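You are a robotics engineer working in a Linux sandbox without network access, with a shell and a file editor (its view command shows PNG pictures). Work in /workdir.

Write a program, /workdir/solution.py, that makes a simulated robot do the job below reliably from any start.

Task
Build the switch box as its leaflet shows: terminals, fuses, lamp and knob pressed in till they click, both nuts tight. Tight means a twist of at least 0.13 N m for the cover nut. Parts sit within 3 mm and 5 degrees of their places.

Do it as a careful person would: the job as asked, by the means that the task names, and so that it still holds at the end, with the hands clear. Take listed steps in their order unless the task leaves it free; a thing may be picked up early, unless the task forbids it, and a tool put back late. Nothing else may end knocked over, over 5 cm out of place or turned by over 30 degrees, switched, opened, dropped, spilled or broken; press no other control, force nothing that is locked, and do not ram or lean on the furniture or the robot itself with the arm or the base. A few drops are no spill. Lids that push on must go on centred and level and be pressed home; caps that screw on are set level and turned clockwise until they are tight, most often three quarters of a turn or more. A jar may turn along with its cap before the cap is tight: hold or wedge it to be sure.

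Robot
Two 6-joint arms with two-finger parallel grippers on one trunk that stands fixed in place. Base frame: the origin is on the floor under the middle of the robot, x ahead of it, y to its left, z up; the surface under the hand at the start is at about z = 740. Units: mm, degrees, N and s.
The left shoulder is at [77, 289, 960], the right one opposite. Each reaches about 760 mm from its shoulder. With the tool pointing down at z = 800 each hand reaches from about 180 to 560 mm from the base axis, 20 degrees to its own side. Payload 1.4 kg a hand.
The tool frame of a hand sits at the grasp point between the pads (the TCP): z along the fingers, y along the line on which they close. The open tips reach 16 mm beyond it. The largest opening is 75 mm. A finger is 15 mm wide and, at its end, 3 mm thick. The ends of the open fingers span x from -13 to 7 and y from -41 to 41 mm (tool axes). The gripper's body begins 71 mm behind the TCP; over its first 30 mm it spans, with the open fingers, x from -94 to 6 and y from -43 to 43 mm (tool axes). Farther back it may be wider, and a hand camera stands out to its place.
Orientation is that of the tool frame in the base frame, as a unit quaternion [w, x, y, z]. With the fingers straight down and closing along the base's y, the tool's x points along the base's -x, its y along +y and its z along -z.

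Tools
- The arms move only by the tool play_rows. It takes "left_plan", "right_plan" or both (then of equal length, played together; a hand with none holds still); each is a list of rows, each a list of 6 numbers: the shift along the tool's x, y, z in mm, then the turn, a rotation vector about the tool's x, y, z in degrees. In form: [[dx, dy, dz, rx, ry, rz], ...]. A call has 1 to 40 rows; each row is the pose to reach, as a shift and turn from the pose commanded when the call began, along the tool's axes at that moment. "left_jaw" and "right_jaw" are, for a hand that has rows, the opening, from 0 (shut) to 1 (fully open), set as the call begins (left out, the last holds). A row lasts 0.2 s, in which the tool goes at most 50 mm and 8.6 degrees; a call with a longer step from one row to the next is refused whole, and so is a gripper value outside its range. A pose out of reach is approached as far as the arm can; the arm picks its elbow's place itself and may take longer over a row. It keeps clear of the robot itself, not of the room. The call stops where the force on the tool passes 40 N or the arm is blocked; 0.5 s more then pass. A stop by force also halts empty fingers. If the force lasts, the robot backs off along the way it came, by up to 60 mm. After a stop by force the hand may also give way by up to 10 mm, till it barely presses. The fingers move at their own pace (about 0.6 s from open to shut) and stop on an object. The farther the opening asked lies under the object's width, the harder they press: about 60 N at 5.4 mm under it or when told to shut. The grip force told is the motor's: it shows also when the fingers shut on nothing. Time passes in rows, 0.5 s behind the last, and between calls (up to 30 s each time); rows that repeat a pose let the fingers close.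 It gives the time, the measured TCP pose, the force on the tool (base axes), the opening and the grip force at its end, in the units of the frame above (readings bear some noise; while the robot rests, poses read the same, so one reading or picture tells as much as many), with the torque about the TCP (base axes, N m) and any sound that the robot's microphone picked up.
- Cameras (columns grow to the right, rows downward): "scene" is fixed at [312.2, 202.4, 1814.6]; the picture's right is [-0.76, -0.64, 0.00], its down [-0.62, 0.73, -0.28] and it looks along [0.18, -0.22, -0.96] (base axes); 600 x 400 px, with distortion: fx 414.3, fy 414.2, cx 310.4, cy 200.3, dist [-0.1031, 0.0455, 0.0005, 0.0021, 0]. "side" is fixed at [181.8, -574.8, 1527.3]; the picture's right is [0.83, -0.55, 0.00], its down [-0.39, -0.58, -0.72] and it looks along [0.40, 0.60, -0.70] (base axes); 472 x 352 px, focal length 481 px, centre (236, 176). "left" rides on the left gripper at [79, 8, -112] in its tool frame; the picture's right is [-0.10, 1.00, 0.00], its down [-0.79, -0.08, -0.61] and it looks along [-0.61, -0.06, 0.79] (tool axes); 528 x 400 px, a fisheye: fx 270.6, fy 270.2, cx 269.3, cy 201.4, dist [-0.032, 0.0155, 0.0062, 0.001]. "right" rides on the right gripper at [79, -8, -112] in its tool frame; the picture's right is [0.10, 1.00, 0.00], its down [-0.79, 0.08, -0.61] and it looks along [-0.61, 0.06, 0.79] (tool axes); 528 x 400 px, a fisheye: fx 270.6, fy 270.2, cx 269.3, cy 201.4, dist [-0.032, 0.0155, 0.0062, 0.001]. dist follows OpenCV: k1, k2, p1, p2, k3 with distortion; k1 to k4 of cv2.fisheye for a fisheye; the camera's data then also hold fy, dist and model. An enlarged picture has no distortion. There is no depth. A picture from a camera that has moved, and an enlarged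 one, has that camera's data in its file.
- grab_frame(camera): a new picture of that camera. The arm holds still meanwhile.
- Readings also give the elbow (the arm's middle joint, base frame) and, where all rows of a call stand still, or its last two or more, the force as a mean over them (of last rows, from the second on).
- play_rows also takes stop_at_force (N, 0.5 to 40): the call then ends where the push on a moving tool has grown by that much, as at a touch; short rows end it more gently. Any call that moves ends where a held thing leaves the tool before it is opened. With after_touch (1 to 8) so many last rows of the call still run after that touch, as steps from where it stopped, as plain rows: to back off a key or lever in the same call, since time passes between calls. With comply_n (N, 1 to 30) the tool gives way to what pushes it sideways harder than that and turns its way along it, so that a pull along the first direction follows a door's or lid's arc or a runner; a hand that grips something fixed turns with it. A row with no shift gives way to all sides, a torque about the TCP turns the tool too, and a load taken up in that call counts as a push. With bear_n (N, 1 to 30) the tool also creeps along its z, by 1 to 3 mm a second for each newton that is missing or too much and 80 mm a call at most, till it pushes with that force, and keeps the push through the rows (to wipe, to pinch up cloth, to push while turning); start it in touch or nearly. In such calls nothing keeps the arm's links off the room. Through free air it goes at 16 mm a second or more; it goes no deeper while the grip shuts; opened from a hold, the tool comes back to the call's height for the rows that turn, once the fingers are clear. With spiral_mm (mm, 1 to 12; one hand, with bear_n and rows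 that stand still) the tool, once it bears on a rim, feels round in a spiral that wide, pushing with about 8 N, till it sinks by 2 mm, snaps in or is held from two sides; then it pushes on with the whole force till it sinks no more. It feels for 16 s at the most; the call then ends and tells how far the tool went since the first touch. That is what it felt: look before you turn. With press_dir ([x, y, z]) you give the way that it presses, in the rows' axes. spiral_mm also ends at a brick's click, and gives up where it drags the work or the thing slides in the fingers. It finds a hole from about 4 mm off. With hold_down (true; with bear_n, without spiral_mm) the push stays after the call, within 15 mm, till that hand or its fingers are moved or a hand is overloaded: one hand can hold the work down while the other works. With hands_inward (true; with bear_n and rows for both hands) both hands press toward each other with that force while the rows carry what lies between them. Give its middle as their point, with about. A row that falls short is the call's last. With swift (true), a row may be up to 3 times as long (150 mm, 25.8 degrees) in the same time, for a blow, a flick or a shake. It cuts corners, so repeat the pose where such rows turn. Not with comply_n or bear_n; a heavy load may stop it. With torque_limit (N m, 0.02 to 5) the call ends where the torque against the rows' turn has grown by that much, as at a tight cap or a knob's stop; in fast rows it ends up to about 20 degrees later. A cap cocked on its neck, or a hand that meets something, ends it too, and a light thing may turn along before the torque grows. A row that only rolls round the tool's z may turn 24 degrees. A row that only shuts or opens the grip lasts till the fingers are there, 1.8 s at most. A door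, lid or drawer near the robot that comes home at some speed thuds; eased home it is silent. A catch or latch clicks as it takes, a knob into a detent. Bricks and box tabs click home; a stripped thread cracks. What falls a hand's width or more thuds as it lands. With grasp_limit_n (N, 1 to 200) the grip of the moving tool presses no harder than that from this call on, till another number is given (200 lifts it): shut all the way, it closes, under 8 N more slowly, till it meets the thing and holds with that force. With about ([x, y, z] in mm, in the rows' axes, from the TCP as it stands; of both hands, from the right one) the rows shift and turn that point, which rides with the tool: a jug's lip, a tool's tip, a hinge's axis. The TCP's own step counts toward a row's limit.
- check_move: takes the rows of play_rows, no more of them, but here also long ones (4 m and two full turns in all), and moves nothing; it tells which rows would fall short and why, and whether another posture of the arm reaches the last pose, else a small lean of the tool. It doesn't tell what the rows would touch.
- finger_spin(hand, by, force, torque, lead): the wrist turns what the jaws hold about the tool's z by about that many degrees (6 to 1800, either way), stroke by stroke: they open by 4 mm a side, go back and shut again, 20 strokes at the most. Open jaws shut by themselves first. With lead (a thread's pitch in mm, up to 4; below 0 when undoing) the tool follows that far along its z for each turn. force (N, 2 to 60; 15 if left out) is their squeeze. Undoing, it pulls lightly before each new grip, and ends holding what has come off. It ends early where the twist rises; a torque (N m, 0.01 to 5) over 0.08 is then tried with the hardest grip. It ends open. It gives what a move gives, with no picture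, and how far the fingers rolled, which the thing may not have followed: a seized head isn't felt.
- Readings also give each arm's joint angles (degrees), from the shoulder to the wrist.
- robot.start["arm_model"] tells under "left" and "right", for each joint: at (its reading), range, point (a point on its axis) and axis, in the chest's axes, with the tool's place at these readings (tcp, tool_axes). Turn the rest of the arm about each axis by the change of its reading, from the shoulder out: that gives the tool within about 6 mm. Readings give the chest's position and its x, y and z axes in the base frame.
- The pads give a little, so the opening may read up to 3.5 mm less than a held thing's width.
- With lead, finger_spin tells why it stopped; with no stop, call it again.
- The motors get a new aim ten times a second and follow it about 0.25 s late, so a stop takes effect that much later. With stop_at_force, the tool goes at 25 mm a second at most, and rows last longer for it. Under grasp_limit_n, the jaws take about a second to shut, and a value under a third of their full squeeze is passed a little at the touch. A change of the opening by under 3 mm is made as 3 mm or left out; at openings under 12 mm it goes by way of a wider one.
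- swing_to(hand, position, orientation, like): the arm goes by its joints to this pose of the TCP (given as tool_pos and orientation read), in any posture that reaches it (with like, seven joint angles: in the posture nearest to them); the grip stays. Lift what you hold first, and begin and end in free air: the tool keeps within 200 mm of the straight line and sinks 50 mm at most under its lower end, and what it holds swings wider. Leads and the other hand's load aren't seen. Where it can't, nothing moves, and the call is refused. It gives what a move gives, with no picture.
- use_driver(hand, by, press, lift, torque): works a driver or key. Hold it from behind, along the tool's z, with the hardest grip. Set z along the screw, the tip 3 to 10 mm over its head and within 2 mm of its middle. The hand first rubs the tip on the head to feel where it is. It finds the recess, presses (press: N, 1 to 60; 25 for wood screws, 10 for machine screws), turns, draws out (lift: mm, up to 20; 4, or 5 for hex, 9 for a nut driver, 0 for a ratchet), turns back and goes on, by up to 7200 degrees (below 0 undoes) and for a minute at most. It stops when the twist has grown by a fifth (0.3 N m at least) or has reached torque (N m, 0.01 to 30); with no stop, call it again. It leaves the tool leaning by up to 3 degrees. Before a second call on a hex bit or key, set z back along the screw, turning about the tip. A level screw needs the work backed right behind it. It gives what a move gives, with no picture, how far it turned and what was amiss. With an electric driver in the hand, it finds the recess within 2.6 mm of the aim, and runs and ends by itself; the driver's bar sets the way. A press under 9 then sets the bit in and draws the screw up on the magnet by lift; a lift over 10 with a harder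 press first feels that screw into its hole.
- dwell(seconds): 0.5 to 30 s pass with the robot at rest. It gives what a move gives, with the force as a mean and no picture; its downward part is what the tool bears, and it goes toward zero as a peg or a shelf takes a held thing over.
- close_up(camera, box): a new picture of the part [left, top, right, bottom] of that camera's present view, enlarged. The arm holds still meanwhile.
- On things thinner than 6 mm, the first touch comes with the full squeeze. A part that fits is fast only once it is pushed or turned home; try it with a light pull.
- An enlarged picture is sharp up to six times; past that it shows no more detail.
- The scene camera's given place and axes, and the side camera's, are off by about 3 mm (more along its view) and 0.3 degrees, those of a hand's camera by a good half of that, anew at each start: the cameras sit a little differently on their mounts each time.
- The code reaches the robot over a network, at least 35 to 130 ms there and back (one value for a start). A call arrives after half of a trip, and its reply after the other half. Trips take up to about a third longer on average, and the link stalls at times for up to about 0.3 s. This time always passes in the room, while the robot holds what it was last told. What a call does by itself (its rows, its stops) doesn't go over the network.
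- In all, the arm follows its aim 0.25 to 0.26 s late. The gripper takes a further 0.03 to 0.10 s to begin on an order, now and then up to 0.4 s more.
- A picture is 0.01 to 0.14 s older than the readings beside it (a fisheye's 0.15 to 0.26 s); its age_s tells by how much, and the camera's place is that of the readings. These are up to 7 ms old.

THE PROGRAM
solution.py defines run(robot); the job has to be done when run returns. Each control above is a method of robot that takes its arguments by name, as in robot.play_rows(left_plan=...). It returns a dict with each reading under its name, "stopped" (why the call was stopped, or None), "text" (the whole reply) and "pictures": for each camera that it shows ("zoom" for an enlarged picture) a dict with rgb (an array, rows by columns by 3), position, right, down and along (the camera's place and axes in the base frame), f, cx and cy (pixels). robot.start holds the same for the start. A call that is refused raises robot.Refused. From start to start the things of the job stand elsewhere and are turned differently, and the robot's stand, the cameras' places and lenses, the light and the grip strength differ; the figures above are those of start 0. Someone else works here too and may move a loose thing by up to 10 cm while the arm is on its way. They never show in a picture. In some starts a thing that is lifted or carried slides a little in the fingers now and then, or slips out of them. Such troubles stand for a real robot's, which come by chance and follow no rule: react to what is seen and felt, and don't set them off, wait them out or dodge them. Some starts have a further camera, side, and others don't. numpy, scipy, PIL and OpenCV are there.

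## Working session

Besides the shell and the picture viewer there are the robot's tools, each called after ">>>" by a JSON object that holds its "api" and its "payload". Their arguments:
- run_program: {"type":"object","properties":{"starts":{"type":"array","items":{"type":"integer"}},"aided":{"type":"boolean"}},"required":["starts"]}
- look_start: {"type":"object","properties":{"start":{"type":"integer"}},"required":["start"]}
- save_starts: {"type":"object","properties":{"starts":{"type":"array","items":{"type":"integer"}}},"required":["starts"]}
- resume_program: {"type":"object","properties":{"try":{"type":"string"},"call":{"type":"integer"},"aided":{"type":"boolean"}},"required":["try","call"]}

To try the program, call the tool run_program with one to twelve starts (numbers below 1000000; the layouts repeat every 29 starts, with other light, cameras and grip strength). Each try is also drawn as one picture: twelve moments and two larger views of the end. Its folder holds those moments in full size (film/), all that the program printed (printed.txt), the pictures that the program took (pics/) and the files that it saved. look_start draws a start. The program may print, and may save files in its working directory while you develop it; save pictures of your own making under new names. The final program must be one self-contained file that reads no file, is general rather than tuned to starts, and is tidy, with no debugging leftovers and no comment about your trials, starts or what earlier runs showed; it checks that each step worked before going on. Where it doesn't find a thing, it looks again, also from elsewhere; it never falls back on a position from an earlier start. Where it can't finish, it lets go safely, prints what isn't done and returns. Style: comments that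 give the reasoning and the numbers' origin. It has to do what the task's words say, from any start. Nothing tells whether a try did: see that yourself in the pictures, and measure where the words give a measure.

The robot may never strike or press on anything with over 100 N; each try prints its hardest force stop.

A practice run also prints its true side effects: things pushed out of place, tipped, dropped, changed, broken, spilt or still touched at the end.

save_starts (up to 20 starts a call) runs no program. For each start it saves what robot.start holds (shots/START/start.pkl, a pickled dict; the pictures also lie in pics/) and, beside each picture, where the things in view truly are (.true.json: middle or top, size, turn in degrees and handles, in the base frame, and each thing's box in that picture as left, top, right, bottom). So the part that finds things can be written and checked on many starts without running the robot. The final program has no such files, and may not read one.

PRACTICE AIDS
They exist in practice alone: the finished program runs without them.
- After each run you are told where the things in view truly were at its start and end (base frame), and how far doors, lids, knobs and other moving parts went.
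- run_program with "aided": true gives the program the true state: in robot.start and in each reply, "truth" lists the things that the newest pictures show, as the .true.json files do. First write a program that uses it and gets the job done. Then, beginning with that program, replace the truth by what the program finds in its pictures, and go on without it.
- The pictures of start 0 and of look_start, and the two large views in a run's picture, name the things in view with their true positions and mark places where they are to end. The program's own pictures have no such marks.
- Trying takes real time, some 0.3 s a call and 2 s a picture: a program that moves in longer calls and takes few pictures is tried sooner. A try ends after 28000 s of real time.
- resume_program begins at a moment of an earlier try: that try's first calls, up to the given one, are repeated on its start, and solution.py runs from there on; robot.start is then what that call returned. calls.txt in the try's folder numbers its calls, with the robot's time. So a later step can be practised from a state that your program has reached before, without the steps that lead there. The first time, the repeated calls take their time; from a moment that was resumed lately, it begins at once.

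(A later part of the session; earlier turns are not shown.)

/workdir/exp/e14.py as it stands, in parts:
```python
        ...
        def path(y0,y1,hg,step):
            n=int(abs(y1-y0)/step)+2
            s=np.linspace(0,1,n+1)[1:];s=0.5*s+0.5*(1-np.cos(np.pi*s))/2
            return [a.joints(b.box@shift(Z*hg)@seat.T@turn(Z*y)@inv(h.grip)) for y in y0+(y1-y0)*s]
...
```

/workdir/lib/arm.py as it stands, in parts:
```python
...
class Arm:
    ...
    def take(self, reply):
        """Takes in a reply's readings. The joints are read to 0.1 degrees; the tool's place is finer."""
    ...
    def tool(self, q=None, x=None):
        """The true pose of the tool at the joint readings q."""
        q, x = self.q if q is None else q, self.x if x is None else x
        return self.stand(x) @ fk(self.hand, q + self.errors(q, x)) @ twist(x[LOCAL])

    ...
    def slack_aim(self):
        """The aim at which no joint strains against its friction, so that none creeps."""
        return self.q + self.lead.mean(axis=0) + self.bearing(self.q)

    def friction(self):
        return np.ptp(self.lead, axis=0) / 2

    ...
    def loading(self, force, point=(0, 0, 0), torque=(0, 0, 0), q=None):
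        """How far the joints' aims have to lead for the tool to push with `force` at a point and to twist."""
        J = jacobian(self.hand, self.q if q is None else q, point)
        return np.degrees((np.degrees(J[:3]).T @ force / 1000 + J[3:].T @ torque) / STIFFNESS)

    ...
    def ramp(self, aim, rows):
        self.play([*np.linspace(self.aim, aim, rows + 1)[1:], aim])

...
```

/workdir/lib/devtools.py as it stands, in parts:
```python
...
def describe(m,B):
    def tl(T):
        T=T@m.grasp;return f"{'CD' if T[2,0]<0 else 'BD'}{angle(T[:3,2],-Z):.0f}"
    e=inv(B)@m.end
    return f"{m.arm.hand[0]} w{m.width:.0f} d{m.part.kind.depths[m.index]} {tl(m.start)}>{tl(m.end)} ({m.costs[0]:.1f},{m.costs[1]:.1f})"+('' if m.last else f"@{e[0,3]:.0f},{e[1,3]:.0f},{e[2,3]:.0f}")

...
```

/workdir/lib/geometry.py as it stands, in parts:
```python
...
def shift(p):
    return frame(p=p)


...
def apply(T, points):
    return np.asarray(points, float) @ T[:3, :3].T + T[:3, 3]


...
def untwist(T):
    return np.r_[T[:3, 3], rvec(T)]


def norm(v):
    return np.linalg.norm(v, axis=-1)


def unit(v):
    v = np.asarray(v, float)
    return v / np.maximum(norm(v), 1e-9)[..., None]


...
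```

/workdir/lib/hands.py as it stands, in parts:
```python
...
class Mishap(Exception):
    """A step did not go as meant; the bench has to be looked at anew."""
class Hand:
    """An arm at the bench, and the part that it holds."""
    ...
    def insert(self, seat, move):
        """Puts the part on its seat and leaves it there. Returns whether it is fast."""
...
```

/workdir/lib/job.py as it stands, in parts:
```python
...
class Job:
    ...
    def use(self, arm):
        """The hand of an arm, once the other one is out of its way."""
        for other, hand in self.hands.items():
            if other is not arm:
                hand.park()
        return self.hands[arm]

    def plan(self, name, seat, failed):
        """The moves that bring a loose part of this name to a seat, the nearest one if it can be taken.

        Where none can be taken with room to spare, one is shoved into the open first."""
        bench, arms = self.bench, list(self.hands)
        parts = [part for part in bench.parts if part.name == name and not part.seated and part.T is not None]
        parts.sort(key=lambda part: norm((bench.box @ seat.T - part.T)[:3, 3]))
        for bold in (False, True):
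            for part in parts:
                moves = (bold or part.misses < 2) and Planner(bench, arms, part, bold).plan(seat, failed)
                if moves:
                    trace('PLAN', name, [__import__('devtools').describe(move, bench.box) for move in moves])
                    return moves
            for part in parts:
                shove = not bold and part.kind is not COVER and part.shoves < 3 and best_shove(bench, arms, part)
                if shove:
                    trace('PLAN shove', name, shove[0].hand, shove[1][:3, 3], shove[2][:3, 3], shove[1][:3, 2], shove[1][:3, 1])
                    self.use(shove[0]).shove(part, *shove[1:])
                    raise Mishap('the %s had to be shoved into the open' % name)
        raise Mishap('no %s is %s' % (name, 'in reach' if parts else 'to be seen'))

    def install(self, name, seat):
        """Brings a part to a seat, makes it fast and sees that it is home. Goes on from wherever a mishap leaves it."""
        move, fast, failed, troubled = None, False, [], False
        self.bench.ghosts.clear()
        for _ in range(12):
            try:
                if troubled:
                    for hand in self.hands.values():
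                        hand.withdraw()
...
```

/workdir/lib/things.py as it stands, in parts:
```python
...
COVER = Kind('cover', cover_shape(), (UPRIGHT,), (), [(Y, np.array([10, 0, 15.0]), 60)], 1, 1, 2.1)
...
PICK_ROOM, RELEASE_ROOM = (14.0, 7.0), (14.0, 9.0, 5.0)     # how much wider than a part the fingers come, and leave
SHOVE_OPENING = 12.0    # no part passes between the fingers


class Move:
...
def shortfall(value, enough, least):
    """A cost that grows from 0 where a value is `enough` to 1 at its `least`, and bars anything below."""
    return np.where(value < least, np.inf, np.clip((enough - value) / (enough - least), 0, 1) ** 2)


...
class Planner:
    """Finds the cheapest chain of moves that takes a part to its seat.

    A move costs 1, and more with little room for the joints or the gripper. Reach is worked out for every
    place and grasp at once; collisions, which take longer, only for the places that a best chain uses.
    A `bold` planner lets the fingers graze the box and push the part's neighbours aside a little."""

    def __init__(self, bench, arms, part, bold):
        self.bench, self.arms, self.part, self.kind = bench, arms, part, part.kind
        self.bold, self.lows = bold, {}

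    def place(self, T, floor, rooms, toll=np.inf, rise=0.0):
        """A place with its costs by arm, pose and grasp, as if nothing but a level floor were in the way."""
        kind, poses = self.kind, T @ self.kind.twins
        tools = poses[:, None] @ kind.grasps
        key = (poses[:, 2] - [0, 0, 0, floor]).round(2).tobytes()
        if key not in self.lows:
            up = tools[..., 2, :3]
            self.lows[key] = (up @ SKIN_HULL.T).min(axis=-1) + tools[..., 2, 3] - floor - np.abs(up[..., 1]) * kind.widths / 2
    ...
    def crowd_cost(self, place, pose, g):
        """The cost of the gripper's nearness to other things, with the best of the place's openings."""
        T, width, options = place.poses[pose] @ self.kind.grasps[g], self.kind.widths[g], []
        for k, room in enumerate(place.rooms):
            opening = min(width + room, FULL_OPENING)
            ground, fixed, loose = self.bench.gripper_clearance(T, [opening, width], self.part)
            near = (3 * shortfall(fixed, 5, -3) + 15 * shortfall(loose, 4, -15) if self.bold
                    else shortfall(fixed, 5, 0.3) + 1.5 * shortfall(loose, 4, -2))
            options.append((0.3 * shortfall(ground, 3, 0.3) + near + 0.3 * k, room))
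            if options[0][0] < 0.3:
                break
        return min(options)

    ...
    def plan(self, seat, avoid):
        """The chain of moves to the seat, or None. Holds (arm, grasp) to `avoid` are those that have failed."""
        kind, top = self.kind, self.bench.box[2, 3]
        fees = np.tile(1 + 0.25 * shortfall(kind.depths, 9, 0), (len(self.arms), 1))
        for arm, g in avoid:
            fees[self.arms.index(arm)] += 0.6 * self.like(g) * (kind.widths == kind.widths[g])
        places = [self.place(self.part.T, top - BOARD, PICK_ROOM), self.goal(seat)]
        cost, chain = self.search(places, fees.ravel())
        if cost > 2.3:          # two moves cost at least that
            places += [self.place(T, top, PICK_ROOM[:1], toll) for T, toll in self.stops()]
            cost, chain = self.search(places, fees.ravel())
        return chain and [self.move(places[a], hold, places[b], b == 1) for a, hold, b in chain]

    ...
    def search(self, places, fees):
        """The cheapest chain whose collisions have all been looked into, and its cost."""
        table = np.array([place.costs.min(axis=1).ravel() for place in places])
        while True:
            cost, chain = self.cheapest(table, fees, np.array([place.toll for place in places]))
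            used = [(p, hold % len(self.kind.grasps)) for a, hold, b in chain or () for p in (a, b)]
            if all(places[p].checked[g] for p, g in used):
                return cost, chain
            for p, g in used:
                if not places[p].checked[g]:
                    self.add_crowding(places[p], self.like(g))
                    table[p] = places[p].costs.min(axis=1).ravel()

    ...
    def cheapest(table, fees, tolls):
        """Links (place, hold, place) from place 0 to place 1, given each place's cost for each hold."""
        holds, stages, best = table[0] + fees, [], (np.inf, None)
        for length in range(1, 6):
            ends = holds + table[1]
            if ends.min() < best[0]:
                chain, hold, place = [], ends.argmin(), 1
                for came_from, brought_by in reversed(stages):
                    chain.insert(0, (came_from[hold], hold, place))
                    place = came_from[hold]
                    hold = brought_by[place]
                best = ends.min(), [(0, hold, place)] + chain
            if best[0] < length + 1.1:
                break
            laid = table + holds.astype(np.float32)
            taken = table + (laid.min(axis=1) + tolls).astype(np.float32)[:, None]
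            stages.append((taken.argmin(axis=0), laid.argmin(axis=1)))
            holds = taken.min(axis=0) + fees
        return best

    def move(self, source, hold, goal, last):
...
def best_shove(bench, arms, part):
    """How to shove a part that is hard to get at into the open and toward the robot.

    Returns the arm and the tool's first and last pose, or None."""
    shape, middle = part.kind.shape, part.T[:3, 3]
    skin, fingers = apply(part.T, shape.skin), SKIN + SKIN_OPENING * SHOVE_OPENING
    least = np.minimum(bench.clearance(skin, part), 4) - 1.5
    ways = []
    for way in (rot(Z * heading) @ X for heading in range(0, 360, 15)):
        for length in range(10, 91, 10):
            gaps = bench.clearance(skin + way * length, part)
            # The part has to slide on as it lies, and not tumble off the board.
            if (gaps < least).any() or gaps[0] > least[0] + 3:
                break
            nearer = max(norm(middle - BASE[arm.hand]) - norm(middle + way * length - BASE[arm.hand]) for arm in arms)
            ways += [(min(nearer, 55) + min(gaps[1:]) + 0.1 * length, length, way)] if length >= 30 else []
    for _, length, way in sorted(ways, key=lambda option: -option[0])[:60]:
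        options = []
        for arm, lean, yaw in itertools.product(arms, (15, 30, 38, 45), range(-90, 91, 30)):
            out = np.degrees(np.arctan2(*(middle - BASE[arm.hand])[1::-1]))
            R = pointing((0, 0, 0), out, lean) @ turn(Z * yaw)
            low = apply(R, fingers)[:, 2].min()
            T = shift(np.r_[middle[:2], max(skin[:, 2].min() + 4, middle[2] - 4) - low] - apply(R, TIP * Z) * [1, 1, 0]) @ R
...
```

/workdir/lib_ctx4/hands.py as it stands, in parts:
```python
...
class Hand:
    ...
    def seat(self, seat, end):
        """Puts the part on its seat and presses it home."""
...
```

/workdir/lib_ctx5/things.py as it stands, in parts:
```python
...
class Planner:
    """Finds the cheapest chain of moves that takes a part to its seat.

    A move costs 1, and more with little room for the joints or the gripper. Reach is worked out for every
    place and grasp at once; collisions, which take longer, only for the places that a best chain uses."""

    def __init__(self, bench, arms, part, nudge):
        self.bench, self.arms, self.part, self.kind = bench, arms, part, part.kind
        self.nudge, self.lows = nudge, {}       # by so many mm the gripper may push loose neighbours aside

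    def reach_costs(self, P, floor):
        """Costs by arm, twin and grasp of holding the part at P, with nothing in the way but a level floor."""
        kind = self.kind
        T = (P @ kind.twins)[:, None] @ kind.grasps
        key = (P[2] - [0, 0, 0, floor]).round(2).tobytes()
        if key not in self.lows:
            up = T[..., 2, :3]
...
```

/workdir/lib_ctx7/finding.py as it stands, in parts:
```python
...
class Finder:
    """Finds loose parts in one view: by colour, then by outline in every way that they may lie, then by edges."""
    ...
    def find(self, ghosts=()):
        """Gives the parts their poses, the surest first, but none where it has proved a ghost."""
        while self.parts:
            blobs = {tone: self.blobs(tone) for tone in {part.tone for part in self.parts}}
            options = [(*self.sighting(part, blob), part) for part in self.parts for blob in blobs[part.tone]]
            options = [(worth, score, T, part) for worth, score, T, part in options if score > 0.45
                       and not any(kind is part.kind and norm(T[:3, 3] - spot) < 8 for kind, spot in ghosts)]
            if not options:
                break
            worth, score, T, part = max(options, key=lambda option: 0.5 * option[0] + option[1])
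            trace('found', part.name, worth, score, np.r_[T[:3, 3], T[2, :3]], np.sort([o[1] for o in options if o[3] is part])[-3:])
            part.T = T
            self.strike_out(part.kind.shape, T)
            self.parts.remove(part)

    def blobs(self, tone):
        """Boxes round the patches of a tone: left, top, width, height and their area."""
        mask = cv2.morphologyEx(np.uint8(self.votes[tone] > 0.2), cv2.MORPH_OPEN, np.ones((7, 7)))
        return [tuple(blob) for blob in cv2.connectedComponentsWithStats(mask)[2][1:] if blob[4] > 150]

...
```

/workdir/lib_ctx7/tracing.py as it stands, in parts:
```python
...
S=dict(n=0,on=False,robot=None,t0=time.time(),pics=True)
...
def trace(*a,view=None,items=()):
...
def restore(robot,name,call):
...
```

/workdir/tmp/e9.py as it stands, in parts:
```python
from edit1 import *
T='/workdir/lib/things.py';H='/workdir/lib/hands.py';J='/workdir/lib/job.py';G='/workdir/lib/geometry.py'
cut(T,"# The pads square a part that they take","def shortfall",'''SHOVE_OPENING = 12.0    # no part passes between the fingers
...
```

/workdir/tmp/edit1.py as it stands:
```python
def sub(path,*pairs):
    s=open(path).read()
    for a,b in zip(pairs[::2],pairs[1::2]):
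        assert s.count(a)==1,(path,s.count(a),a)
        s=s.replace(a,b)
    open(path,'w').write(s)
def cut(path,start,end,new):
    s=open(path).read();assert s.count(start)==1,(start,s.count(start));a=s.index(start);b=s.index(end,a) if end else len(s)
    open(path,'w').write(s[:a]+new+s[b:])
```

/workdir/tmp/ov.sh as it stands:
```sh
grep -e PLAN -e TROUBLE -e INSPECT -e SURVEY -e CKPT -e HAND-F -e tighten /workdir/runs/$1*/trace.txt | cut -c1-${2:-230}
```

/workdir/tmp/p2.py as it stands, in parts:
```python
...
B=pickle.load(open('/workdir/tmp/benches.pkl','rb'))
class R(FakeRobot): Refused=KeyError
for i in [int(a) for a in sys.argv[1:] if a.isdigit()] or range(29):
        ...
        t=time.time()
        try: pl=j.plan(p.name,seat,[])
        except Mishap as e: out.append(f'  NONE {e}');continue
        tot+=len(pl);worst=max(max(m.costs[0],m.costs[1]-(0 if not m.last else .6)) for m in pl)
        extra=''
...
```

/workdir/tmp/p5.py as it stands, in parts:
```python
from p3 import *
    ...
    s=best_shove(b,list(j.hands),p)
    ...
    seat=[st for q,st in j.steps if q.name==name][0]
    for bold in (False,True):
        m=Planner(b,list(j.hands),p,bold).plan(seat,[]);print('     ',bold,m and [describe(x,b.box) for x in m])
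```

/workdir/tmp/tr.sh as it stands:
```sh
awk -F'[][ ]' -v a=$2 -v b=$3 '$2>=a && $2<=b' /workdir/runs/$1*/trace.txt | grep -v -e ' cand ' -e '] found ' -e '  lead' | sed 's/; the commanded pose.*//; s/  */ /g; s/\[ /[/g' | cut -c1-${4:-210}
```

```bash
cd /workdir && cat > tmp/e10.py <<'E'
from edit1 import *
T='/workdir/lib/things.py';H='/workdir/lib/hands.py';J='/workdir/lib/job.py'
sub(T,"""    place and grasp at once; collisions, which take longer, only for the places that a best chain uses.
    A `bold` planner lets the fingers graze the box and push the part's neighbours aside a little.\"\"\"

    def __init__(self, bench, arms, part, bold):
        self.bench, self.arms, self.part, self.kind = bench, arms, part, part.kind
        self.bold, self.lows = bold, {}
""","""    place and grasp at once; collisions, which take longer, only for the places that a best chain uses.\"\"\"

    def __init__(self, bench, arms, part):
        self.bench, self.arms, self.part, self.kind, self.lows = bench, arms, part, part.kind, {}
""",
"""            near = (3 * shortfall(fixed, 5, -3) + 15 * shortfall(loose, 4, -15) if self.bold
                    else shortfall(fixed, 5, 0.3) + 1.5 * shortfall(loose, 4, -2))
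            options.append((0.3 * shortfall(ground, 3, 0.3) + near + 0.3 * k, room))
""","""            # To graze a fixed thing is worse than three moves more, and to jostle a loose one is the last resort.
            options.append((0.3 * shortfall(ground, 3, 0.3) + 3 * shortfall(fixed, 5, -3) + 3 * (fixed < 0.3)
                            + 15 * shortfall(loose, 4, -15) + LAST_RESORT * (loose < -2) + 0.3 * k, room))
""",
"SHOVE_OPENING = 12.0    # no part passes between the fingers\n","SHOVE_OPENING = 12.0    # no part passes between the fingers\nLAST_RESORT = 20.0      # a cost above that of any other chain of moves\n",
"The chain of moves to the seat, or None. Holds","The cost and the chain of moves to the seat, if any. Holds",
"return chain and [self.move(places[a], hold, places[b], b == 1) for a, hold, b in chain]","return cost, [self.move(places[a], hold, places[b], b == 1) for a, hold, b in chain]",
"for a, hold, b in chain or () for p","for a, hold, b in chain for p",
"[], (np.inf, None)\n        for length in range(1, 6)","[], (np.inf, [])\n        for length in range(1, 6)",
"""    ways = []
""","""    bases, ways = np.array([BASE[arm.hand] for arm in arms]), []
""",
"nearer = max(norm(middle - BASE[arm.hand]) - norm(middle + way * length - BASE[arm.hand]) for arm in arms)","nearer = norm(middle - bases).min() - norm(middle + way * length - bases).min()",
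"[:60]:","[:30]:")
cut(J,"        Where none can be taken with room","    def install",'''        Where none can be taken with room to spare, one is shoved into the open first."""
        bench, arms, plans = self.bench, list(self.hands), []
        parts = [part for part in bench.parts if part.name == name and not part.seated and part.T is not None]
        for part in sorted(parts, key=lambda part: norm((bench.box @ seat.T - part.T)[:3, 3])):
            plans.append(Planner(bench, arms, part).plan(seat, failed))
            trace('PLAN', name, plans[-1][0], [__import__('devtools').describe(move, bench.box) for move in plans[-1][1]])
            if plans[-1][0] < LAST_RESORT and part.misses < 2:
                return plans[-1][1]
        for part in parts:
            shove = part.kind is not COVER and part.shoves < 3 and best_shove(bench, arms, part)
            if shove:
                trace('PLAN shove', name, shove[0].hand, shove[1][:3, 3], shove[2][:3, 3], shove[1][:3, 2], shove[1][:3, 1])
                self.use(shove[0]).shove(part, *shove[1:])
                raise Mishap('the %s had to be shoved into the open' % name)
        if not any(moves for _, moves in plans):
            raise Mishap('no %s is %s' % (name, 'in reach' if parts else 'to be seen'))
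        return min(plans, key=lambda plan: plan[0])[1]

''')
sub('/workdir/tmp/p5.py',"""    for bold in (False,True):
        m=Planner(b,list(j.hands),p,bold).plan(seat,[]);print('     ',bold,m and""","""    if 1:
        t=time.time();c,m=Planner(b,list(j.hands),p).plan(seat,[]);print('     ',f'{time.time()-t:.1f}s',c,m and""")
E
cd tmp && python3 e10.py && python3 p5.py | cut -c1-250
```

```text
7 cable grommet [614.13 -22.48 764.6 ] 4.3s ('left', array([614.13,   1.52, 766.84]), array([614.13, -46.48, 766.84]), array([ 0.53, -0.31, -0.79]), array([ 0.1 ,  0.95, -0.31]), np.float64(8.2200248587433), [np.float64(8.473230123440178), np.float64
      0.6s 6.753986946410603 ['l w13 d1.5 CD40>CD40 (5.4,0.1)']
9 grey terminal [ 614.76 -379.08  747.  ] 0.2s ('right', array([ 658.76, -379.08,  748.  ]), array([ 560.76, -379.08,  748.  ]), array([ 0.61, -0.09, -0.79]), array([0.14, 0.99, 0.  ]), np.float64(12.058398288743808), [np.float64(3.0796249259169195),
      0.6s inf []
13 grey terminal [ 623.68 -273.04  753.62] 0.2s ('right', array([ 671.68, -273.04,  753.62]), array([ 573.68, -273.04,  753.62]), array([ 0.61,  0.03, -0.79]), array([-0.05,  1.  ,  0.  ]), np.float64(10.742149754256452), [np.float64(4.12992760916226
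      2.2s 27.73927976191044 ['r w40 d1.5 CD30>CD25 (24.1,0.0)@-130,30,7', 'l w40 d1.5 BD35>CD55 (0.0,0.0)@-130,-50,14', 'l w40 d10.0 CD15>CD15 (0.0,0.0)']
16 grey terminal [ 649.17 -219.03  754.13] 0.2s ('right', array([ 693.17, -219.03,  754.72]), array([ 625.17, -219.03,  754.72]), array([ 0.7 ,  0.1 , -0.71]), array([-0.14,  0.99,  0.  ]), np.float64(10.970708264638695), [np.float64(2.58527151934838
      3.5s 35.15340455528349 ['r w40 d1.5 CD42>CD25 (31.5,0.0)@-130,-71,7', 'r w40 d1.5 BD35>CD55 (0.0,0.0)@-131,129,14', 'l w40 d10.0 CD10>CD10 (0.0,0.0)']
27 grey terminal [643.8  -81.31 759.  ] 0.2s ('right', array([674.91, -50.2 , 763.16]), array([626.83, -98.28, 763.16]), array([ 0.66,  0.25, -0.71]), array([-0.63,  0.69, -0.35]), np.float64(6.865333497866591), [np.float64(3.9009044169582445), np.fl
      0.4s inf []
```

```bash
cd /workdir && cat > tmp/e11.py <<'E'
from edit1 import *
F='/workdir/lib/finding.py'
sub(F,'''        """Gives the parts their poses, the surest first, but none where it has proved a ghost."""''','''        """Gives the parts their poses, the surest first."""''',
"""            options = [(worth, score, T, part) for worth, score, T, part in options if score > 0.45
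                       and not any(kind is part.kind and norm(T[:3, 3] - spot) < 8 for kind, spot in ghosts)]
""","""            options = [(worth, score, T, part) for worth, score, T, part in options
                       if score > 0.45 and self.vacant(part, T[:3, 3], ghosts)]
""",
"""    def blobs(self, tone):""","""    def vacant(self, part, spot, ghosts):
        \"\"\"A part lies neither where another does, nor where its kind has proved a ghost, nor behind the board.\"\"\"
        taken = [other.T[:3, 3] for other in self.bench.parts if other.T is not None]
        taken += [place for kind, place in ghosts if kind is part.kind]
        return all(norm(spot - place) > 9 for place in taken) and apply(inv(self.bench.board), spot)[0] < BOARD_HALF[0] + 35

    def blobs(self, tone):""")
sub('/workdir/tmp/p2.py',"""        try: pl=j.plan(p.name,seat,[])
        except Mishap as e: out.append(f'  NONE {e}');continue
""","""        pl=None
        for _ in range(4):
            try: pl=j.plan(p.name,seat,[]);break
            except Mishap as e: out.append(f'  {e}')
        if not pl: continue
""","class R(FakeRobot)","""def shove(self,part,a,b):
    d=(b-a)[:3,3];part.shoves+=1;part.T=shift(unit(d)*(norm(d)-45))@part.T
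Hand.shove=shove;Hand.park=lambda s:0
class R(FakeRobot)""")
E
cd tmp && python3 e11.py && (python3 p2.py $(seq 0 14) > p2a.txt & python3 p2.py $(seq 15 28) > p2b.txt; wait; cat p2a.txt p2b.txt | cut -c1-200)
```

```text
0 moves 17 13s
1 moves 18 22s
2 moves 19 17s
3 moves 15 11s
4 moves 17 13s
5 moves 18 20s
6 moves 16 13s
7 moves 19 17s 
   cable gr 0.6s l w13 d1.5 CD40>CD40 (5.4,0.1)
8 moves 19 15s 
   blue ter 1.8s r w40 d1.5 CD45>BD45 (1.0,0.0)@-131,-69,14 | l w40 d1.5 CD40>CD40 (0.0,0.1) 
   grey ter 1.7s r w40 d1.5 CD45>BD45 (1.1,0.0)@-131,-69,14 | l w40 d1.5 CD25>CD25 (0.0,0.4)
9 moves 19 18s 
  the grey terminal had to be shoved into the open
10 moves 21 20s 
   cover nu 1.1s l w21 d7.0 BD0>BD0 (0.0,0.0)@-130,190,11 | l w21 d1.5 BD35>CD55 (0.0,0.5) stroke 96
11 moves 17 14s
12 moves 18 23s
13 moves 19 26s 
  the grey terminal had to be shoved into the open
14 moves 19 21s
15 moves 16 10s
16 moves 17 26s 
  the grey terminal had to be shoved into the open 
   fuse car 0.7s r w42 d1.5 CD40>CD40 (1.0,0.0)@-130,-211,9 | r w42 d1.5 BD35>CD55 (0.0,0.8)
17 moves 23 22s
18 moves 19 19s
19 moves 18 12s
20 moves 20 25s
21 moves 18 18s
22 moves 16 12s
23 moves 18 18s
24 moves 18 13s
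25 moves 21 21s
26 moves 17 17s 
   cover nu 1.2s r w21 d1.5 CD35>CD35 (0.0,0.5) stroke 96
27 moves 21 21s 
  the grey terminal had to be shoved into the open 
   fuse car 1.4s r w18 d1.5 CD35>CD35 (1.1,0.0)@-70,-169,9 | r w42 d1.5 CD50>BD40 (0.0,0.1)@35,-234,16 | r w18 d1.5 CD30>CD30 (0.0,0.3)
28 moves 19 22s 
   grey ter 1.8s r w40 d1.5 CD45>BD45 (1.0,0.0)@-131,-50,14 | l w40 d1.5 CD25>CD25 (0.0,0.4)
```

>>> {"api": "run_program", "payload": {"starts": [56], "aided": true}}

```text
start 56: the program ran to its end; ended at 842 s after 406 calls; force stops 0; side effects: none; picture: runs/030_start56/film.png
truly, at the start (base frame, mm): cable grommet middle [335.0, 53.0, 746.0], turned 47.0 degrees; cable grommet middle [517.0, 290.0, 765.0], turned -14.0 degrees; cover panel middle [606.0, 295.0, 776.0], turned -90.0 degrees; grey terminal middle [645.0, -81.0, 759.0], turned 138.0 degrees; blue terminal middle [324.0, -150.0, 747.0], turned -128.0 degrees; green terminal middle [471.0, -142.0, 759.0], turned -159.0 degrees; fuse carrier middle [544.0, -76.0, 761.0], turned 89.0 degrees; cover nut middle [457.0, 353.0, 759.0], turned 106.0 degrees; fuse carrier middle [602.0, -169.0, 761.0], turned 34.0 degrees; cover nut middle [365.0, -80.0, 759.0], turned -105.0 degrees; pilot lamp middle [556.0, -225.0, 768.0], turned 90.0 degrees; fluted knob middle [415.0, -166.0, 760.0], turned 5.0 degrees; switch box middle [521.0, 70.0, 781.0], turned -90.0 degrees; assembly board middle [521.0, 70.0, 752.0], turned -90.0 degrees; top tool cabinet drawer middle [-100.0, -667.0, 872.0], slid to 0.0 (shut 0.0, open 375.0)
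truly, at the end (base frame, mm): cable grommet middle [335.0, 53.0, 746.0], turned 47.0 degrees; cable grommet middle [517.0, 290.0, 765.0], turned -14.0 degrees; cover panel middle [606.0, 295.0, 776.0], turned -90.0 degrees; grey terminal middle [645.0, -81.0, 759.0], turned 138.0 degrees; blue terminal middle [536.0, 103.0, 771.0], turned -90.0 degrees; green terminal middle [536.0, 86.0, 771.0], turned 90.0 degrees; fuse carrier middle [544.0, -76.0, 761.0], turned 88.0 degrees; cover nut middle [457.0, 353.0, 759.0], turned 106.0 degrees; fuse carrier middle [602.0, -169.0, 761.0], turned 34.0 degrees; cover nut middle [365.0, -80.0, 759.0], turned -105.0 degrees; pilot lamp middle [556.0, -225.0, 768.0], turned 90.0 degrees; fluted knob middle [415.0, -166.0, 760.0], turned 5.0 degrees; ear defenders middle [100.0, -800.0, 1001.0], turned 170.0 degrees; safety goggles middle [-100.0, -700.0, 997.0], turned -170.0 degrees; top tool cabinet drawer middle [-100.0, -667.0, 872.0], slid to 0.0 (shut 0.0, open 375.0); folded work shirt middle [490.0, 596.0, 769.0], turned -89.0 degrees
truly, parts that move: top tool cabinet drawer slides from 0 (shut) to 375 (open) mm: 0 at the start, 0 to 0 on the way, 0 at the end
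blue terminal: the fingers meet something at the blue terminal
blue terminal: stopped in row 4 (left hand): the arm was blocked; the commanded pose is now the measured one
blue terminal: stopped in row 4 (left hand): the arm was blocked (hand on something outside); the commanded pose is now the measured one
blue terminal: stopped in row 4 (left hand): the arm was blocked (hand on something outside); the commanded pose is now the measured one
blue terminal: stopped in row 4 (left hand): the arm was blocked (hand on something outside); the commanded pose is now the measured one
blue terminal: stopped in row 4 (left hand): the arm was blocked (hand on something outside); the commanded pose is now the measured one
blue terminal: stopped in row 4 (left hand): the arm was blocked (hand on something outside); the commanded pose is now the measured one
blue terminal: stopped in row 4 (left hand): the arm was blocked (hand on something outside); the commanded pose is now the measured one
blue terminal: stopped in row 4 (left hand): the arm was blocked (hand on something outside); the commanded pose is now the measured one
blue terminal: stopped in row 4 (left hand): the arm was blocked (hand on something outside); the commanded pose is now the measured one
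blue terminal: stopped in row 4 (left hand): the arm was blocked (hand on something outside); the commanded pose is now the measured one
blue terminal: stopped in row 4 (left hand): the arm was blocked (hand on something outside); the commanded pose is now the measured one
Not done: blue terminal, grey terminal, fuse carrier, fuse carrier, cable grommet, cable grommet, cover panel, cover nut, cover nut, fluted knob, pilot lamp
```

```bash
cd /workdir && tmp/ov.sh 030 200 | head -20; grep -e ' learn ' runs/030*/trace.txt | head -24 | cut -c1-150
```

```text
[16 31s] SURVEY missing []  #1
[39 89s] CKPT 39 green terminal t= 84.10 
[39 90s] PLAN green terminal 2.54 ['r w40 d1.5 CD45>BD45 (0.2,0.0)@-130,-69,14', 'l w40 d10.0 CD25>CD25 (0.0,0.1)'] 
[74 185s] INSPECT green terminal [-0.04 -0.07  0.3  -0.4  -0.07  0.1 ] 0.78 
[74 185s] CKPT 74 blue terminal t= 161.70 
[74 187s] PLAN blue terminal 3.00 ['r w40 d1.5 CD45>BD45 (0.4,0.0)@-131,-70,14', 'l w40 d4.0 BD0>CD0 (0.0,0.2)'] 
[81 204s] TROUBLE blue terminal the fingers meet something at the blue terminal 
[94 239s] SURVEY missing []  #24
[94 244s] PLAN blue terminal 3.78 ['r w40 d4.0 CD0>BD0 (0.0,0.0)@-130,-69,7', 'r w40 d1.5 BD35>CD55 (0.0,0.0)@-130,-69,14', 'l w40 d4.0 BD0>CD0 (0.0,0.2)'] 
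[143 396s] TROUBLE blue terminal stopped in row 4 (left hand): the arm was blocked; the commanded pose is now the measured one 
[158 433s] SURVEY missing []  #34
[161 453s] INSPECT blue terminal [ 0.04  0.03  0.63 -0.87 -0.38  0.31] 0.72 
[170 475s] TROUBLE blue terminal stopped in row 4 (left hand): the arm was blocked (hand on something outside); the commanded pose is now the measured one 
[184 511s] SURVEY missing []  #37
[187 530s] INSPECT blue terminal [-0.05 -0.05  0.19 -0.84 -0.38  0.28] 0.72 
[195 553s] TROUBLE blue terminal stopped in row 4 (left hand): the arm was blocked (hand on something outside); the commanded pose is now the measured one 
[209 586s] SURVEY missing []  #40
[212 603s] INSPECT blue terminal [-0.01 -0.05  0.47 -0.91 -0.35  0.27] 0.71 
[222 628s] TROUBLE blue terminal stopped in row 4 (left hand): the arm was blocked (hand on something outside); the commanded pose is now the measured one 
[236 661s] SURVEY missing []  #43
[18 46s] learn left 2 150 0.98 1.53 [-1.19  0.92  2.89 -0.04  0.07 -0.04]  #2
[19 47s] learn left 4 1636 0.82 4.72 [  5.13 -15.57  10.54  -1.56  -4.5   -1.77]  #3
[21 51s] learn left 1 1594 0.81 8.52 [-0.62 -0.71  4.47  0.69 -1.12  0.07]  #4
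[23 56s] learn left 1 1679 0.80 2.47 [-1.2  -0.78 -1.83 -0.    0.54  0.27]  #5
[25 61s] learn left 1 1511 0.88 4.17 [ 1.65  0.64  1.2   0.12 -0.09  0.08]  #6
[27 65s] learn left 1 1487 0.81 6.66 [-0.14  1.46  0.25  0.32 -0.11 -0.05]  #7
[30 74s] learn right 1 150 0.97 0.78 [-1.28 -0.95  1.55  0.03  0.04  0.03]  #8
[31 75s] learn right 4 1758 0.85 1.65 [ -1.38 -12.8   -4.21  -2.47   0.77   2.5 ]  #9
[33 79s] learn right 1 1495 0.89 2.48 [-1.59  2.03 -1.71  0.22  0.33  0.08]  #10
[35 83s] learn right 1 1538 0.88 0.34 [-0.61  0.51 -0.47 -0.07  0.08  0.04]  #11
[37 85s] learn right 1 1651 0.84 1.31 [ 0.16 -0.37 -0.74 -0.   -0.04 -0.11]  #12
[39 89s] learn right 1 1613 0.89 1.77 [0.11 0.47 0.71 0.08 0.01 0.09]  #13
[63 159s] learn left 1 1184 0.89 2.73 [ 1.29 -0.34  0.03 -0.04 -0.02 -0.02]  #18
[65 163s] learn left 1 967 0.87 1.87 [ 0.69 -0.39  0.01 -0.04 -0.11 -0.03]  #19
[73 184s] learn left 3 1323 0.88 2.05 [0.51 1.32 0.53 0.07 0.05 0.18]  #21
[132 364s] learn left 1 925 0.86 13.66 [ 0.45 -1.63 -1.69 -0.13  0.14 -0.16]  #31
[134 369s] learn left 1 809 0.82 5.17 [ 0.08 -0.25  1.05 -0.03 -0.06  0.03]  #32
[160 452s] learn left 1 996 0.84 3.09 [ 0.81 -1.06  0.09 -0.16 -0.03 -0.02]  #35
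[186 529s] learn left 1 1025 0.84 1.24 [ 0.73 -0.18 -0.05 -0.04 -0.05  0.02]  #38
[211 602s] learn left 1 1013 0.84 0.10 [ 0.16  0.05 -0.05  0.    0.   -0.03]  #41
[238 677s] learn left 1 1018 0.83 0.59 [ 0.38 -0.21 -0.18 -0.02 -0.01  0.03]  #44
[266 750s] learn left 1 1015 0.84 0.29 [-0.02 -0.18 -0.06 -0.03  0.02 -0.07]  #47
[291 817s] learn left 1 1011 0.84 0.25 [ 0.23 -0.15 -0.02 -0.03 -0.01 -0.02]  #50
[317 889s] learn left 1 1015 0.84 0.28 [ 0.29 -0.15  0.04 -0.02 -0.01  0.03]  #53
```

```bash
cd /workdir && tmp/tr.sh 030 75 82 190; echo; tmp/tr.sh 030 134 145 190; echo; tmp/tr.sh 030 162 171 190
```

```text
[75 192s] play l 35 [49.79 -15.88 98.1 79.78 0.39 0.2 ] [0.52 -0.58 0.48 0.75 0.23 0.25] [1.8 1.9 1.9] 53.80 
[76 196s] play r 27 [17.39 3.09 156.47 -15.31 25.09 29.7 ] [0.4 0.5 0.61 -0.9 0.45 0.45] [1.1 -1.5 2.6] 53.80 
[77 197s] refit blue terminal 229 0.79 1.43 [328.89 -145.6 748.27] [1.91 1.69 1.27] [0.16 -0.34 -0.54] [-11.54 67.89 67.87 38.53 21.95 14.93 3.91 16.41] #23
[78 199s] play r 9 [18.16 16.18 158.91 -31.7 24.28 29.1 ] [0.43 0.53 0.44 -0.64 -0.7 -0.72] [0.7 -1. 2.2] 53.80 
[78 199s] settle 0 [-0.21 0.39 0.75 0.16 -0.17 -0.11] 
[79 202s] play r 7 [18.18 21.42 159.22 -39.69 24.39 28.9 ] [0.41 0.76 0.36 1.55 -0.8 -0.69] [-0.4 -0.2 2.4] 53.80 
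[79 202s] settle 0 [-1.8 -0.51 -1.71 -0.24 0.73 -0.07] 
[80 203s] play r 3 [18.07 21.4 159.17 -39.61 24.48 28.9 ] [0.1 -0.19 -0.11 2.08 -0.13 -0.78] [-0.2 -0.5 -0.7] 53.80 
[80 203s] settle 1 [-1.75 -0.62 -1.75 -0.26 0.72 -0.09] 
[81 204s] play r 3 [18.05 21.4 159.18 -39.61 24.47 28.91] [0.02 -0.2 -0.16 2.18 -0.03 -0.67] [0.7 0.6 -0.9] 53.80 
[81 204s] settle 2 [-1.74 -0.6 -1.73 -0.25 0.72 -0.09] 
[81 204s] at grasp [-6.04 -2.03 -3.47 -0.63 1.8 -0.22] 
[81 204s] TROUBLE blue terminal the fingers meet something at the blue terminal 
[82 205s] play r 2 [18.05 21.41 159.17 -39.71 24.52 29. ] [-0. -0.22 -0.14 0.04 -0.09 -0.06] [0.4 -0.1 -1.3] 53.80 

[134 369s] learn left 1 809 0.82 5.17 [0.08 -0.25 1.05 -0.03 -0.06 0.03] #32
[134 369s] box [0.14 -0.85 0. -0. 0. 0.01] 
[135 370s] grip blue terminal 39.00 116 0.67 0.12 [-0.08 -0.02 0.28 0.23 0.95 0.17] #33
[135 370s] settle 0 [0.57 2.28 -0.51 0.82 0.48 0.33] 
[136 372s] play l 3 [-18.46 55.72 61.69 57.37 0.81 106.71] [0.08 -0.15 -0.03 -0.15 0.48 -0.5 ] [-1.7 0.7 -1. ] 39.00 
[136 372s] settle 1 [-1.08 -0.54 -0.74 0.45 0.67 0.35] 
[137 373s] play l 3 [-18.51 55.89 61.75 57.26 0.69 106.31] [0.05 1.28 -0.31 0.15 -0.65 -0.36] [-5.1 1.6 0.8] 39.00 
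[137 373s] settle 2 [-0.8 -0.06 -0.15 0.49 0.54 0.55] 
[138 376s] play l 5 [-18.54 56.88 61.78 57.09 0.69 106.3 ] [0.02 1.5 -0.27 0.21 -0.03 -0.02] [-3. 2. -0.1] 39.00 
[138 376s] landed [0. 0. 0.] [0.52 -0.38 -4.07 0.48 0.26 0.66] [-3. 2. -0.1] [-18.54 56.88 61.78 57.09 0.69 106.3 ] 
[139 379s] play l 4 [-18.7 57.87 61.21 57.32 0.9 106.6 ] [-0.03 4. 1.21 1.71 2.09 0.38] [-3. 1.8 8.9] 39.00 
[139 379s] press 8 [1. -1.65 1.97 0.1 -0.26 0.5 ] [-3. 1.8 8.9] [] 
[140 383s] play l 4 [-18.8 58.5 60.42 57.92 0.9 106.7 ] [-0.13 5.56 3.19 2.12 3.52 0.37] [0.9 0.3 15.5] 39.00 
[140 383s] press 14 [1.41 -1.13 3.81 -0.03 -0.64 0.5 ] [0.9 0.3 15.5] [] 
[141 387s] play l 4 [-18.8 58.77 60.42 57.94 0.9 106.89] [-0.16 7.48 4.4 2.97 4.97 0.13] [-0.6 0.8 20.9] 39.00 
[141 387s] press 20 [2.23 -1.45 6.07 -0.12 -0.9 0.3 ] [-0.6 0.8 20.9] [] 
[142 391s] play l 4 [-18.8 59.21 60.42 58.02 0.9 106.9 ] [-0.15 9.22 5.61 3.71 6.42 0.06] [2.2 0.6 26.5] 39.00 
[142 391s] press 26 [4.05 -2.08 9.64 -0.28 -1.38 0.3 ] [2.2 0.6 26.5] [] 
[143 396s] play l 4 [-18.73 58.31 60.89 57.48 0.99 106.9 ] [-0.23 11.9 6.1 4.61 7.54 0.06] [-3.8 0.7 4.8] 39.00 stopped in row 4 (left hand): the arm was blocked
[143 396s] TROUBLE blue terminal stopped in row 4 (left hand): the arm was blocked
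[144 398s] play l 2 [-18.73 57.99 60.72 57.52 0.79 106.9 ] [-0. 0.16 -0.07 -0. 0.17 -0.02] [-5.6 1.8 1.8] 39.00 
[145 402s] play l 1 [-18.73 58.37 60.76 57.48 0.79 106.9 ] [-0. -0.22 -0.12 0.05 0.17 -0.03] [-5.1 2.5 0.6] 53.80 

[162 453s] play l 1 [-18.1 49.41 63.69 58.28 -1. 106.4 ] [-0.37 1.47 -0.99 0.05 -0.32 0.4 ] [-3.2 1.2 1.3] 0.00 
[163 455s] play l 11 [-18.44 55.19 62.42 56.22 -0.61 106.4 ] [-0.42 1.5 -1.16 0.18 0.55 0.62] [-6.8 2.7 0.7] 0.00 
[163 455s] settle 0 [-1.37 -0.3 -0.44 0.1 0.17 0.01] 
[164 456s] play l 3 [-18.4 55.1 62.4 56.31 -0.8 105.1 ] [-0.03 0.01 -0.21 -0.04 -0.63 -0.46] [-3.2 0.8 -0.2] 0.00 
[164 456s] settle 1 [-0.37 0.04 -0.6 0.13 0.16 0.24] 
[165 458s] play l 5 [-18.37 56.03 62.42 56.21 -0.69 105.1 ] [-0.03 1.55 -0.24 0.14 -0.15 -0.03] [-5. 2.2 2.8] 0.00 
[166 461s] play l 4 [-18.37 56.43 62.21 56.69 -0.59 105.6 ] [-0.12 3.82 1.51 1.65 2.09 0.6 ] [-4.7 1.6 8.2] 0.00 
[166 461s] press 8 [0.8 -0.84 2.72 0.02 -0.23 0.88] [-4.7 1.6 8.2] [] 
[167 465s] play l 4 [-18.35 56.7 62.11 56.81 -0.52 105.7 ] [-0.13 5.73 2.83 2.66 3.56 0.61] [-3.2 1.1 13.4] 0.00 
[167 465s] press 14 [1.47 -1.28 4.66 -0.14 -0.49 0.79] [-3.2 1.1 13.4] [] 
[168 468s] play l 4 [-18.37 57.02 62.23 56.82 -0.59 105.8 ] [-0.09 7.59 3.94 3.63 5.14 0.42] [0.6 -0.3 21.3] 0.00 
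[168 468s] press 20 [2.77 -1.62 7.55 -0.21 -0.88 0.68] [0.6 -0.3 21.3] [] 
[169 471s] play l 4 [-18.41 57.3 62.22 56.82 -0.6 105.9 ] [-0.07 9.46 5.19 4.43 6.69 0.27] [2.2 -0.6 26.7] 0.00 
[169 471s] press 26 [3.51 -1.98 9.89 -0.29 -1.15 0.57] [2.2 -0.6 26.7] [] 
[170 475s] play l 4 [-18.37 56.21 62.3 56.59 -0.59 105.9 ] [-0.18 12.34 6.11 5.3 7.96 0.22] [-3.5 2.1 4.7] 0.00 stopped in row 4 (left hand): the arm was blocked (hand on something outside)
[170 475s] TROUBLE blue terminal stopped in row 4 (left hand): the arm was blocked (hand on something outside)
[171 478s] play l 2 [-18.39 56.19 62.11 56.62 -0.8 106. ] [0.03 -0.07 -0.03 0.01 0.18 -0.12] [-2.5 1.4 2.8] 0.00 
```

```bash
cd /workdir && tmp/tr.sh 030 66 73 170 | grep -v settle; grep -n -i -e heard -e snap runs/030*/calls.txt | head; sed -n '139,141p' runs/030*/calls.txt | cut -c1-300; grep -h ' press ' runs/027*/trace.txt | grep snap | cut -c1-150
```

```text
[66 164s] grip green terminal 39.00 187 0.76 0.04 [-0.04 -0.05 0.09 0.09 0.07 0.14] #20
[67 167s] play l 5 [-20.87 55.31 66.31 43.21 -25.19 -68.6 ] [0.16 1.55 -0.11 -0.02 -0.02 -0.11] [-1.5 0.6 1.3] 39.00 
[67 167s] landed [0. 0. 0.] [1.07 -0.94 -4.89 -0.3 -0.28 0.19] [-1.5 0.6 1.3] [-20.87 55.31 66.31 43.21 -25.19 -68.6 ] 
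[68 171s] play l 4 [-20.91 56.16 66.3 42.68 -25.1 -68.6 ] [0.04 3.61 2.3 1.43 1.42 0.46] [-3.1 0.8 8.6] 39.00 
[68 171s] press 8 [1.26 -1.42 2. -0.46 -0.54 0.17] [-3.1 0.8 8.6] [] 
[69 176s] play l 4 [-20.96 56.41 66.52 42.21 -24.99 -68.4 ] [0.02 5.6 3.38 3.56 2.56 0.4 ] [6.6 -2.5 17.3] 39.00 
[69 176s] press 14 [1.13 -1.81 4.92 -0.53 -0.54 0.08] [6.6 -2.5 17.3] ['heard: snap'] 
[70 180s] play l 3 [-20.98 55.64 66.78 42.01 -25.1 -68.5 ] [0.01 0.63 -0.44 0.19 0.1 0.09] [-1.2 -0.3 2.6] 39.00 
[71 181s] play l 1 [-20.98 55.61 66.7 42.1 -25.09 -68.6 ] [0. 0.66 -0.36 0.11 0.09 0.2 ] [-4.7 1.7 0.6] 53.80 
[72 183s] play l 11 [-20.97 50.23 64.89 48.07 -25.09 -68.61] [-0.01 -2.13 -0.48 0.12 0.09 0.2 ] [0.2 0.4 -2. ] 53.80 
[73 184s] learn left 3 1323 0.88 2.05 [0.51 1.32 0.53 0.07 0.05 0.18] #21
[73 184s] box [0.98 0.32 0. -0. 0. 0.14] 
139 328.4 s play_rows
140 329.8 s play_rows
141 331.2 s play_rows
[75 187s] press 20 [ 6.    2.77  9.92  0.68 -1.38  0.03] [ 2.6  0.5 21.2] ['heard: snap'] 
[126 329s] press 14 [ 3.   -1.98  4.43 -0.89 -0.55 -0.17] [-4.2  0.8 15.3] ['heard: snap'] 
[382 1063s] press 26 [ 5.98 -4.05 10.98 -0.97 -1.5  -0.06] [ 1.4 -0.4 27.6] ['heard: snap'] 
[426 1178s] press 14 [ 4.2  -0.3   6.95  0.83 -1.12 -0.19] [-1.5  0.5 17. ] ['heard: snap'] 
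[546 1489s] press 14 [ 3.26 -0.03  3.64  0.32 -0.83 -0.11] [ 0.6  0.1 15.6] ['heard: snap'] 
```

```bash
cd /workdir && python3 tmp/raw.py 030 33 36 2>&1 | tail -1; cat tmp/raw.py | head -20
```

```text
ValueError: max() iterable argument is empty
import sys;sys.path.insert(0,'/workdir/lib')
from devtools import *
# raw.py RUN size overlay ids...: crops round the fitted item
run=glob.glob(f'/workdir/runs/{sys.argv[1]}*')[0];S=int(sys.argv[2]);ov=int(sys.argv[3]);ims=[]
import things
for n in sys.argv[4:]:
    w,v,items=load_dbg(f'{run}/dbg/{int(n):03d}.pkl');nm,T=items[0];sh=getattr(things,nm) if nm.isupper() else getattr(things,nm.upper()).shape
    uv=v.project(apply(T,sh.corners));c=(uv.min(0)+uv.max(0))/2;h=np.ptp(uv,axis=0).max()/2*1.2;k=S/2/h
    v2=View(dict(rgb=cv2.warpAffine(v.rgb,np.array([[k,0,S/2-k*c[0]],[0,k,S/2-k*c[1]]]),(S,S),flags=cv2.INTER_CUBIC),f=v.f*k,cx=(v.centre[0]-c[0])*k+S/2+.5,cy=(v.centre[1]-c[1])*k+S/2+.5),v.T,v.screens)
    v2.rgb=(255*(v2.rgb/255.)**.6).astype(np.uint8)
    ims.append(draw(v2,[(sh,T)] if ov else []))
sheet(ims,min(len(ims),1400//S))
```

```bash
cd /workdir && cat > solution.py <<'E'
import sys;sys.path.insert(0,'/workdir/lib')
from job import *
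import tracing
from tracing import *
def run(robot):
    j=restore(robot,'030_start56',74);r=S['robot'];arm=[a for a in j.hands if a.hand=='left'][0];ra=[a for a in j.hands if a.hand=='right'][0]
    arm.take(robot.start);ra.take(robot.start)
    print(robot.start['text'][:900])
    arm.aim=np.array([-18.8,59.21,60.42,58.02,0.9,106.9])+[-0.15,9.22,5.61,3.71,6.42,0.06]
    foot=np.array([0,0,30.]);T0=arm.tool()
    def show(tag): print(tag,(arm.tool()-T0)[:3,3].round(1),arm.force,arm.sounds,arm.reply['stopped'])
    arm.ramp(arm.slack_aim(),3);show('relaxed')
    T0=arm.tool();base=arm.slack_aim()
    for f in (1,2,3):
        arm.ramp(base+arm.loading(Z*f,foot)-np.eye(6)[1]*arm.friction(),2);show(f'pull {f}')
    for q in ([18.18,21.4,161,-38,24.4,28.9],[18.18,21.4,159,-38,24.4,28.9],[18,21,155,-32,24,29],[18,21,150,-25,24,29],[40,21,155,-32,24,29],[40,25,145,-25,24,29],[60,25,140,-25,0,0],[60,25,130,-15,0,0],[0,21,160,-38,0,0],[0,21,160,0,0,0]):
        row=untwist(inv(fk('right',ra.aim))@fk('right',np.array(q,float)))
        print(q,fk('right',np.array(q,float))[:3,3].round(),r.check_move(right_plan=[row.tolist()])['text'][:300].replace('\n',' | '))
E
```

```text
(no output)
```

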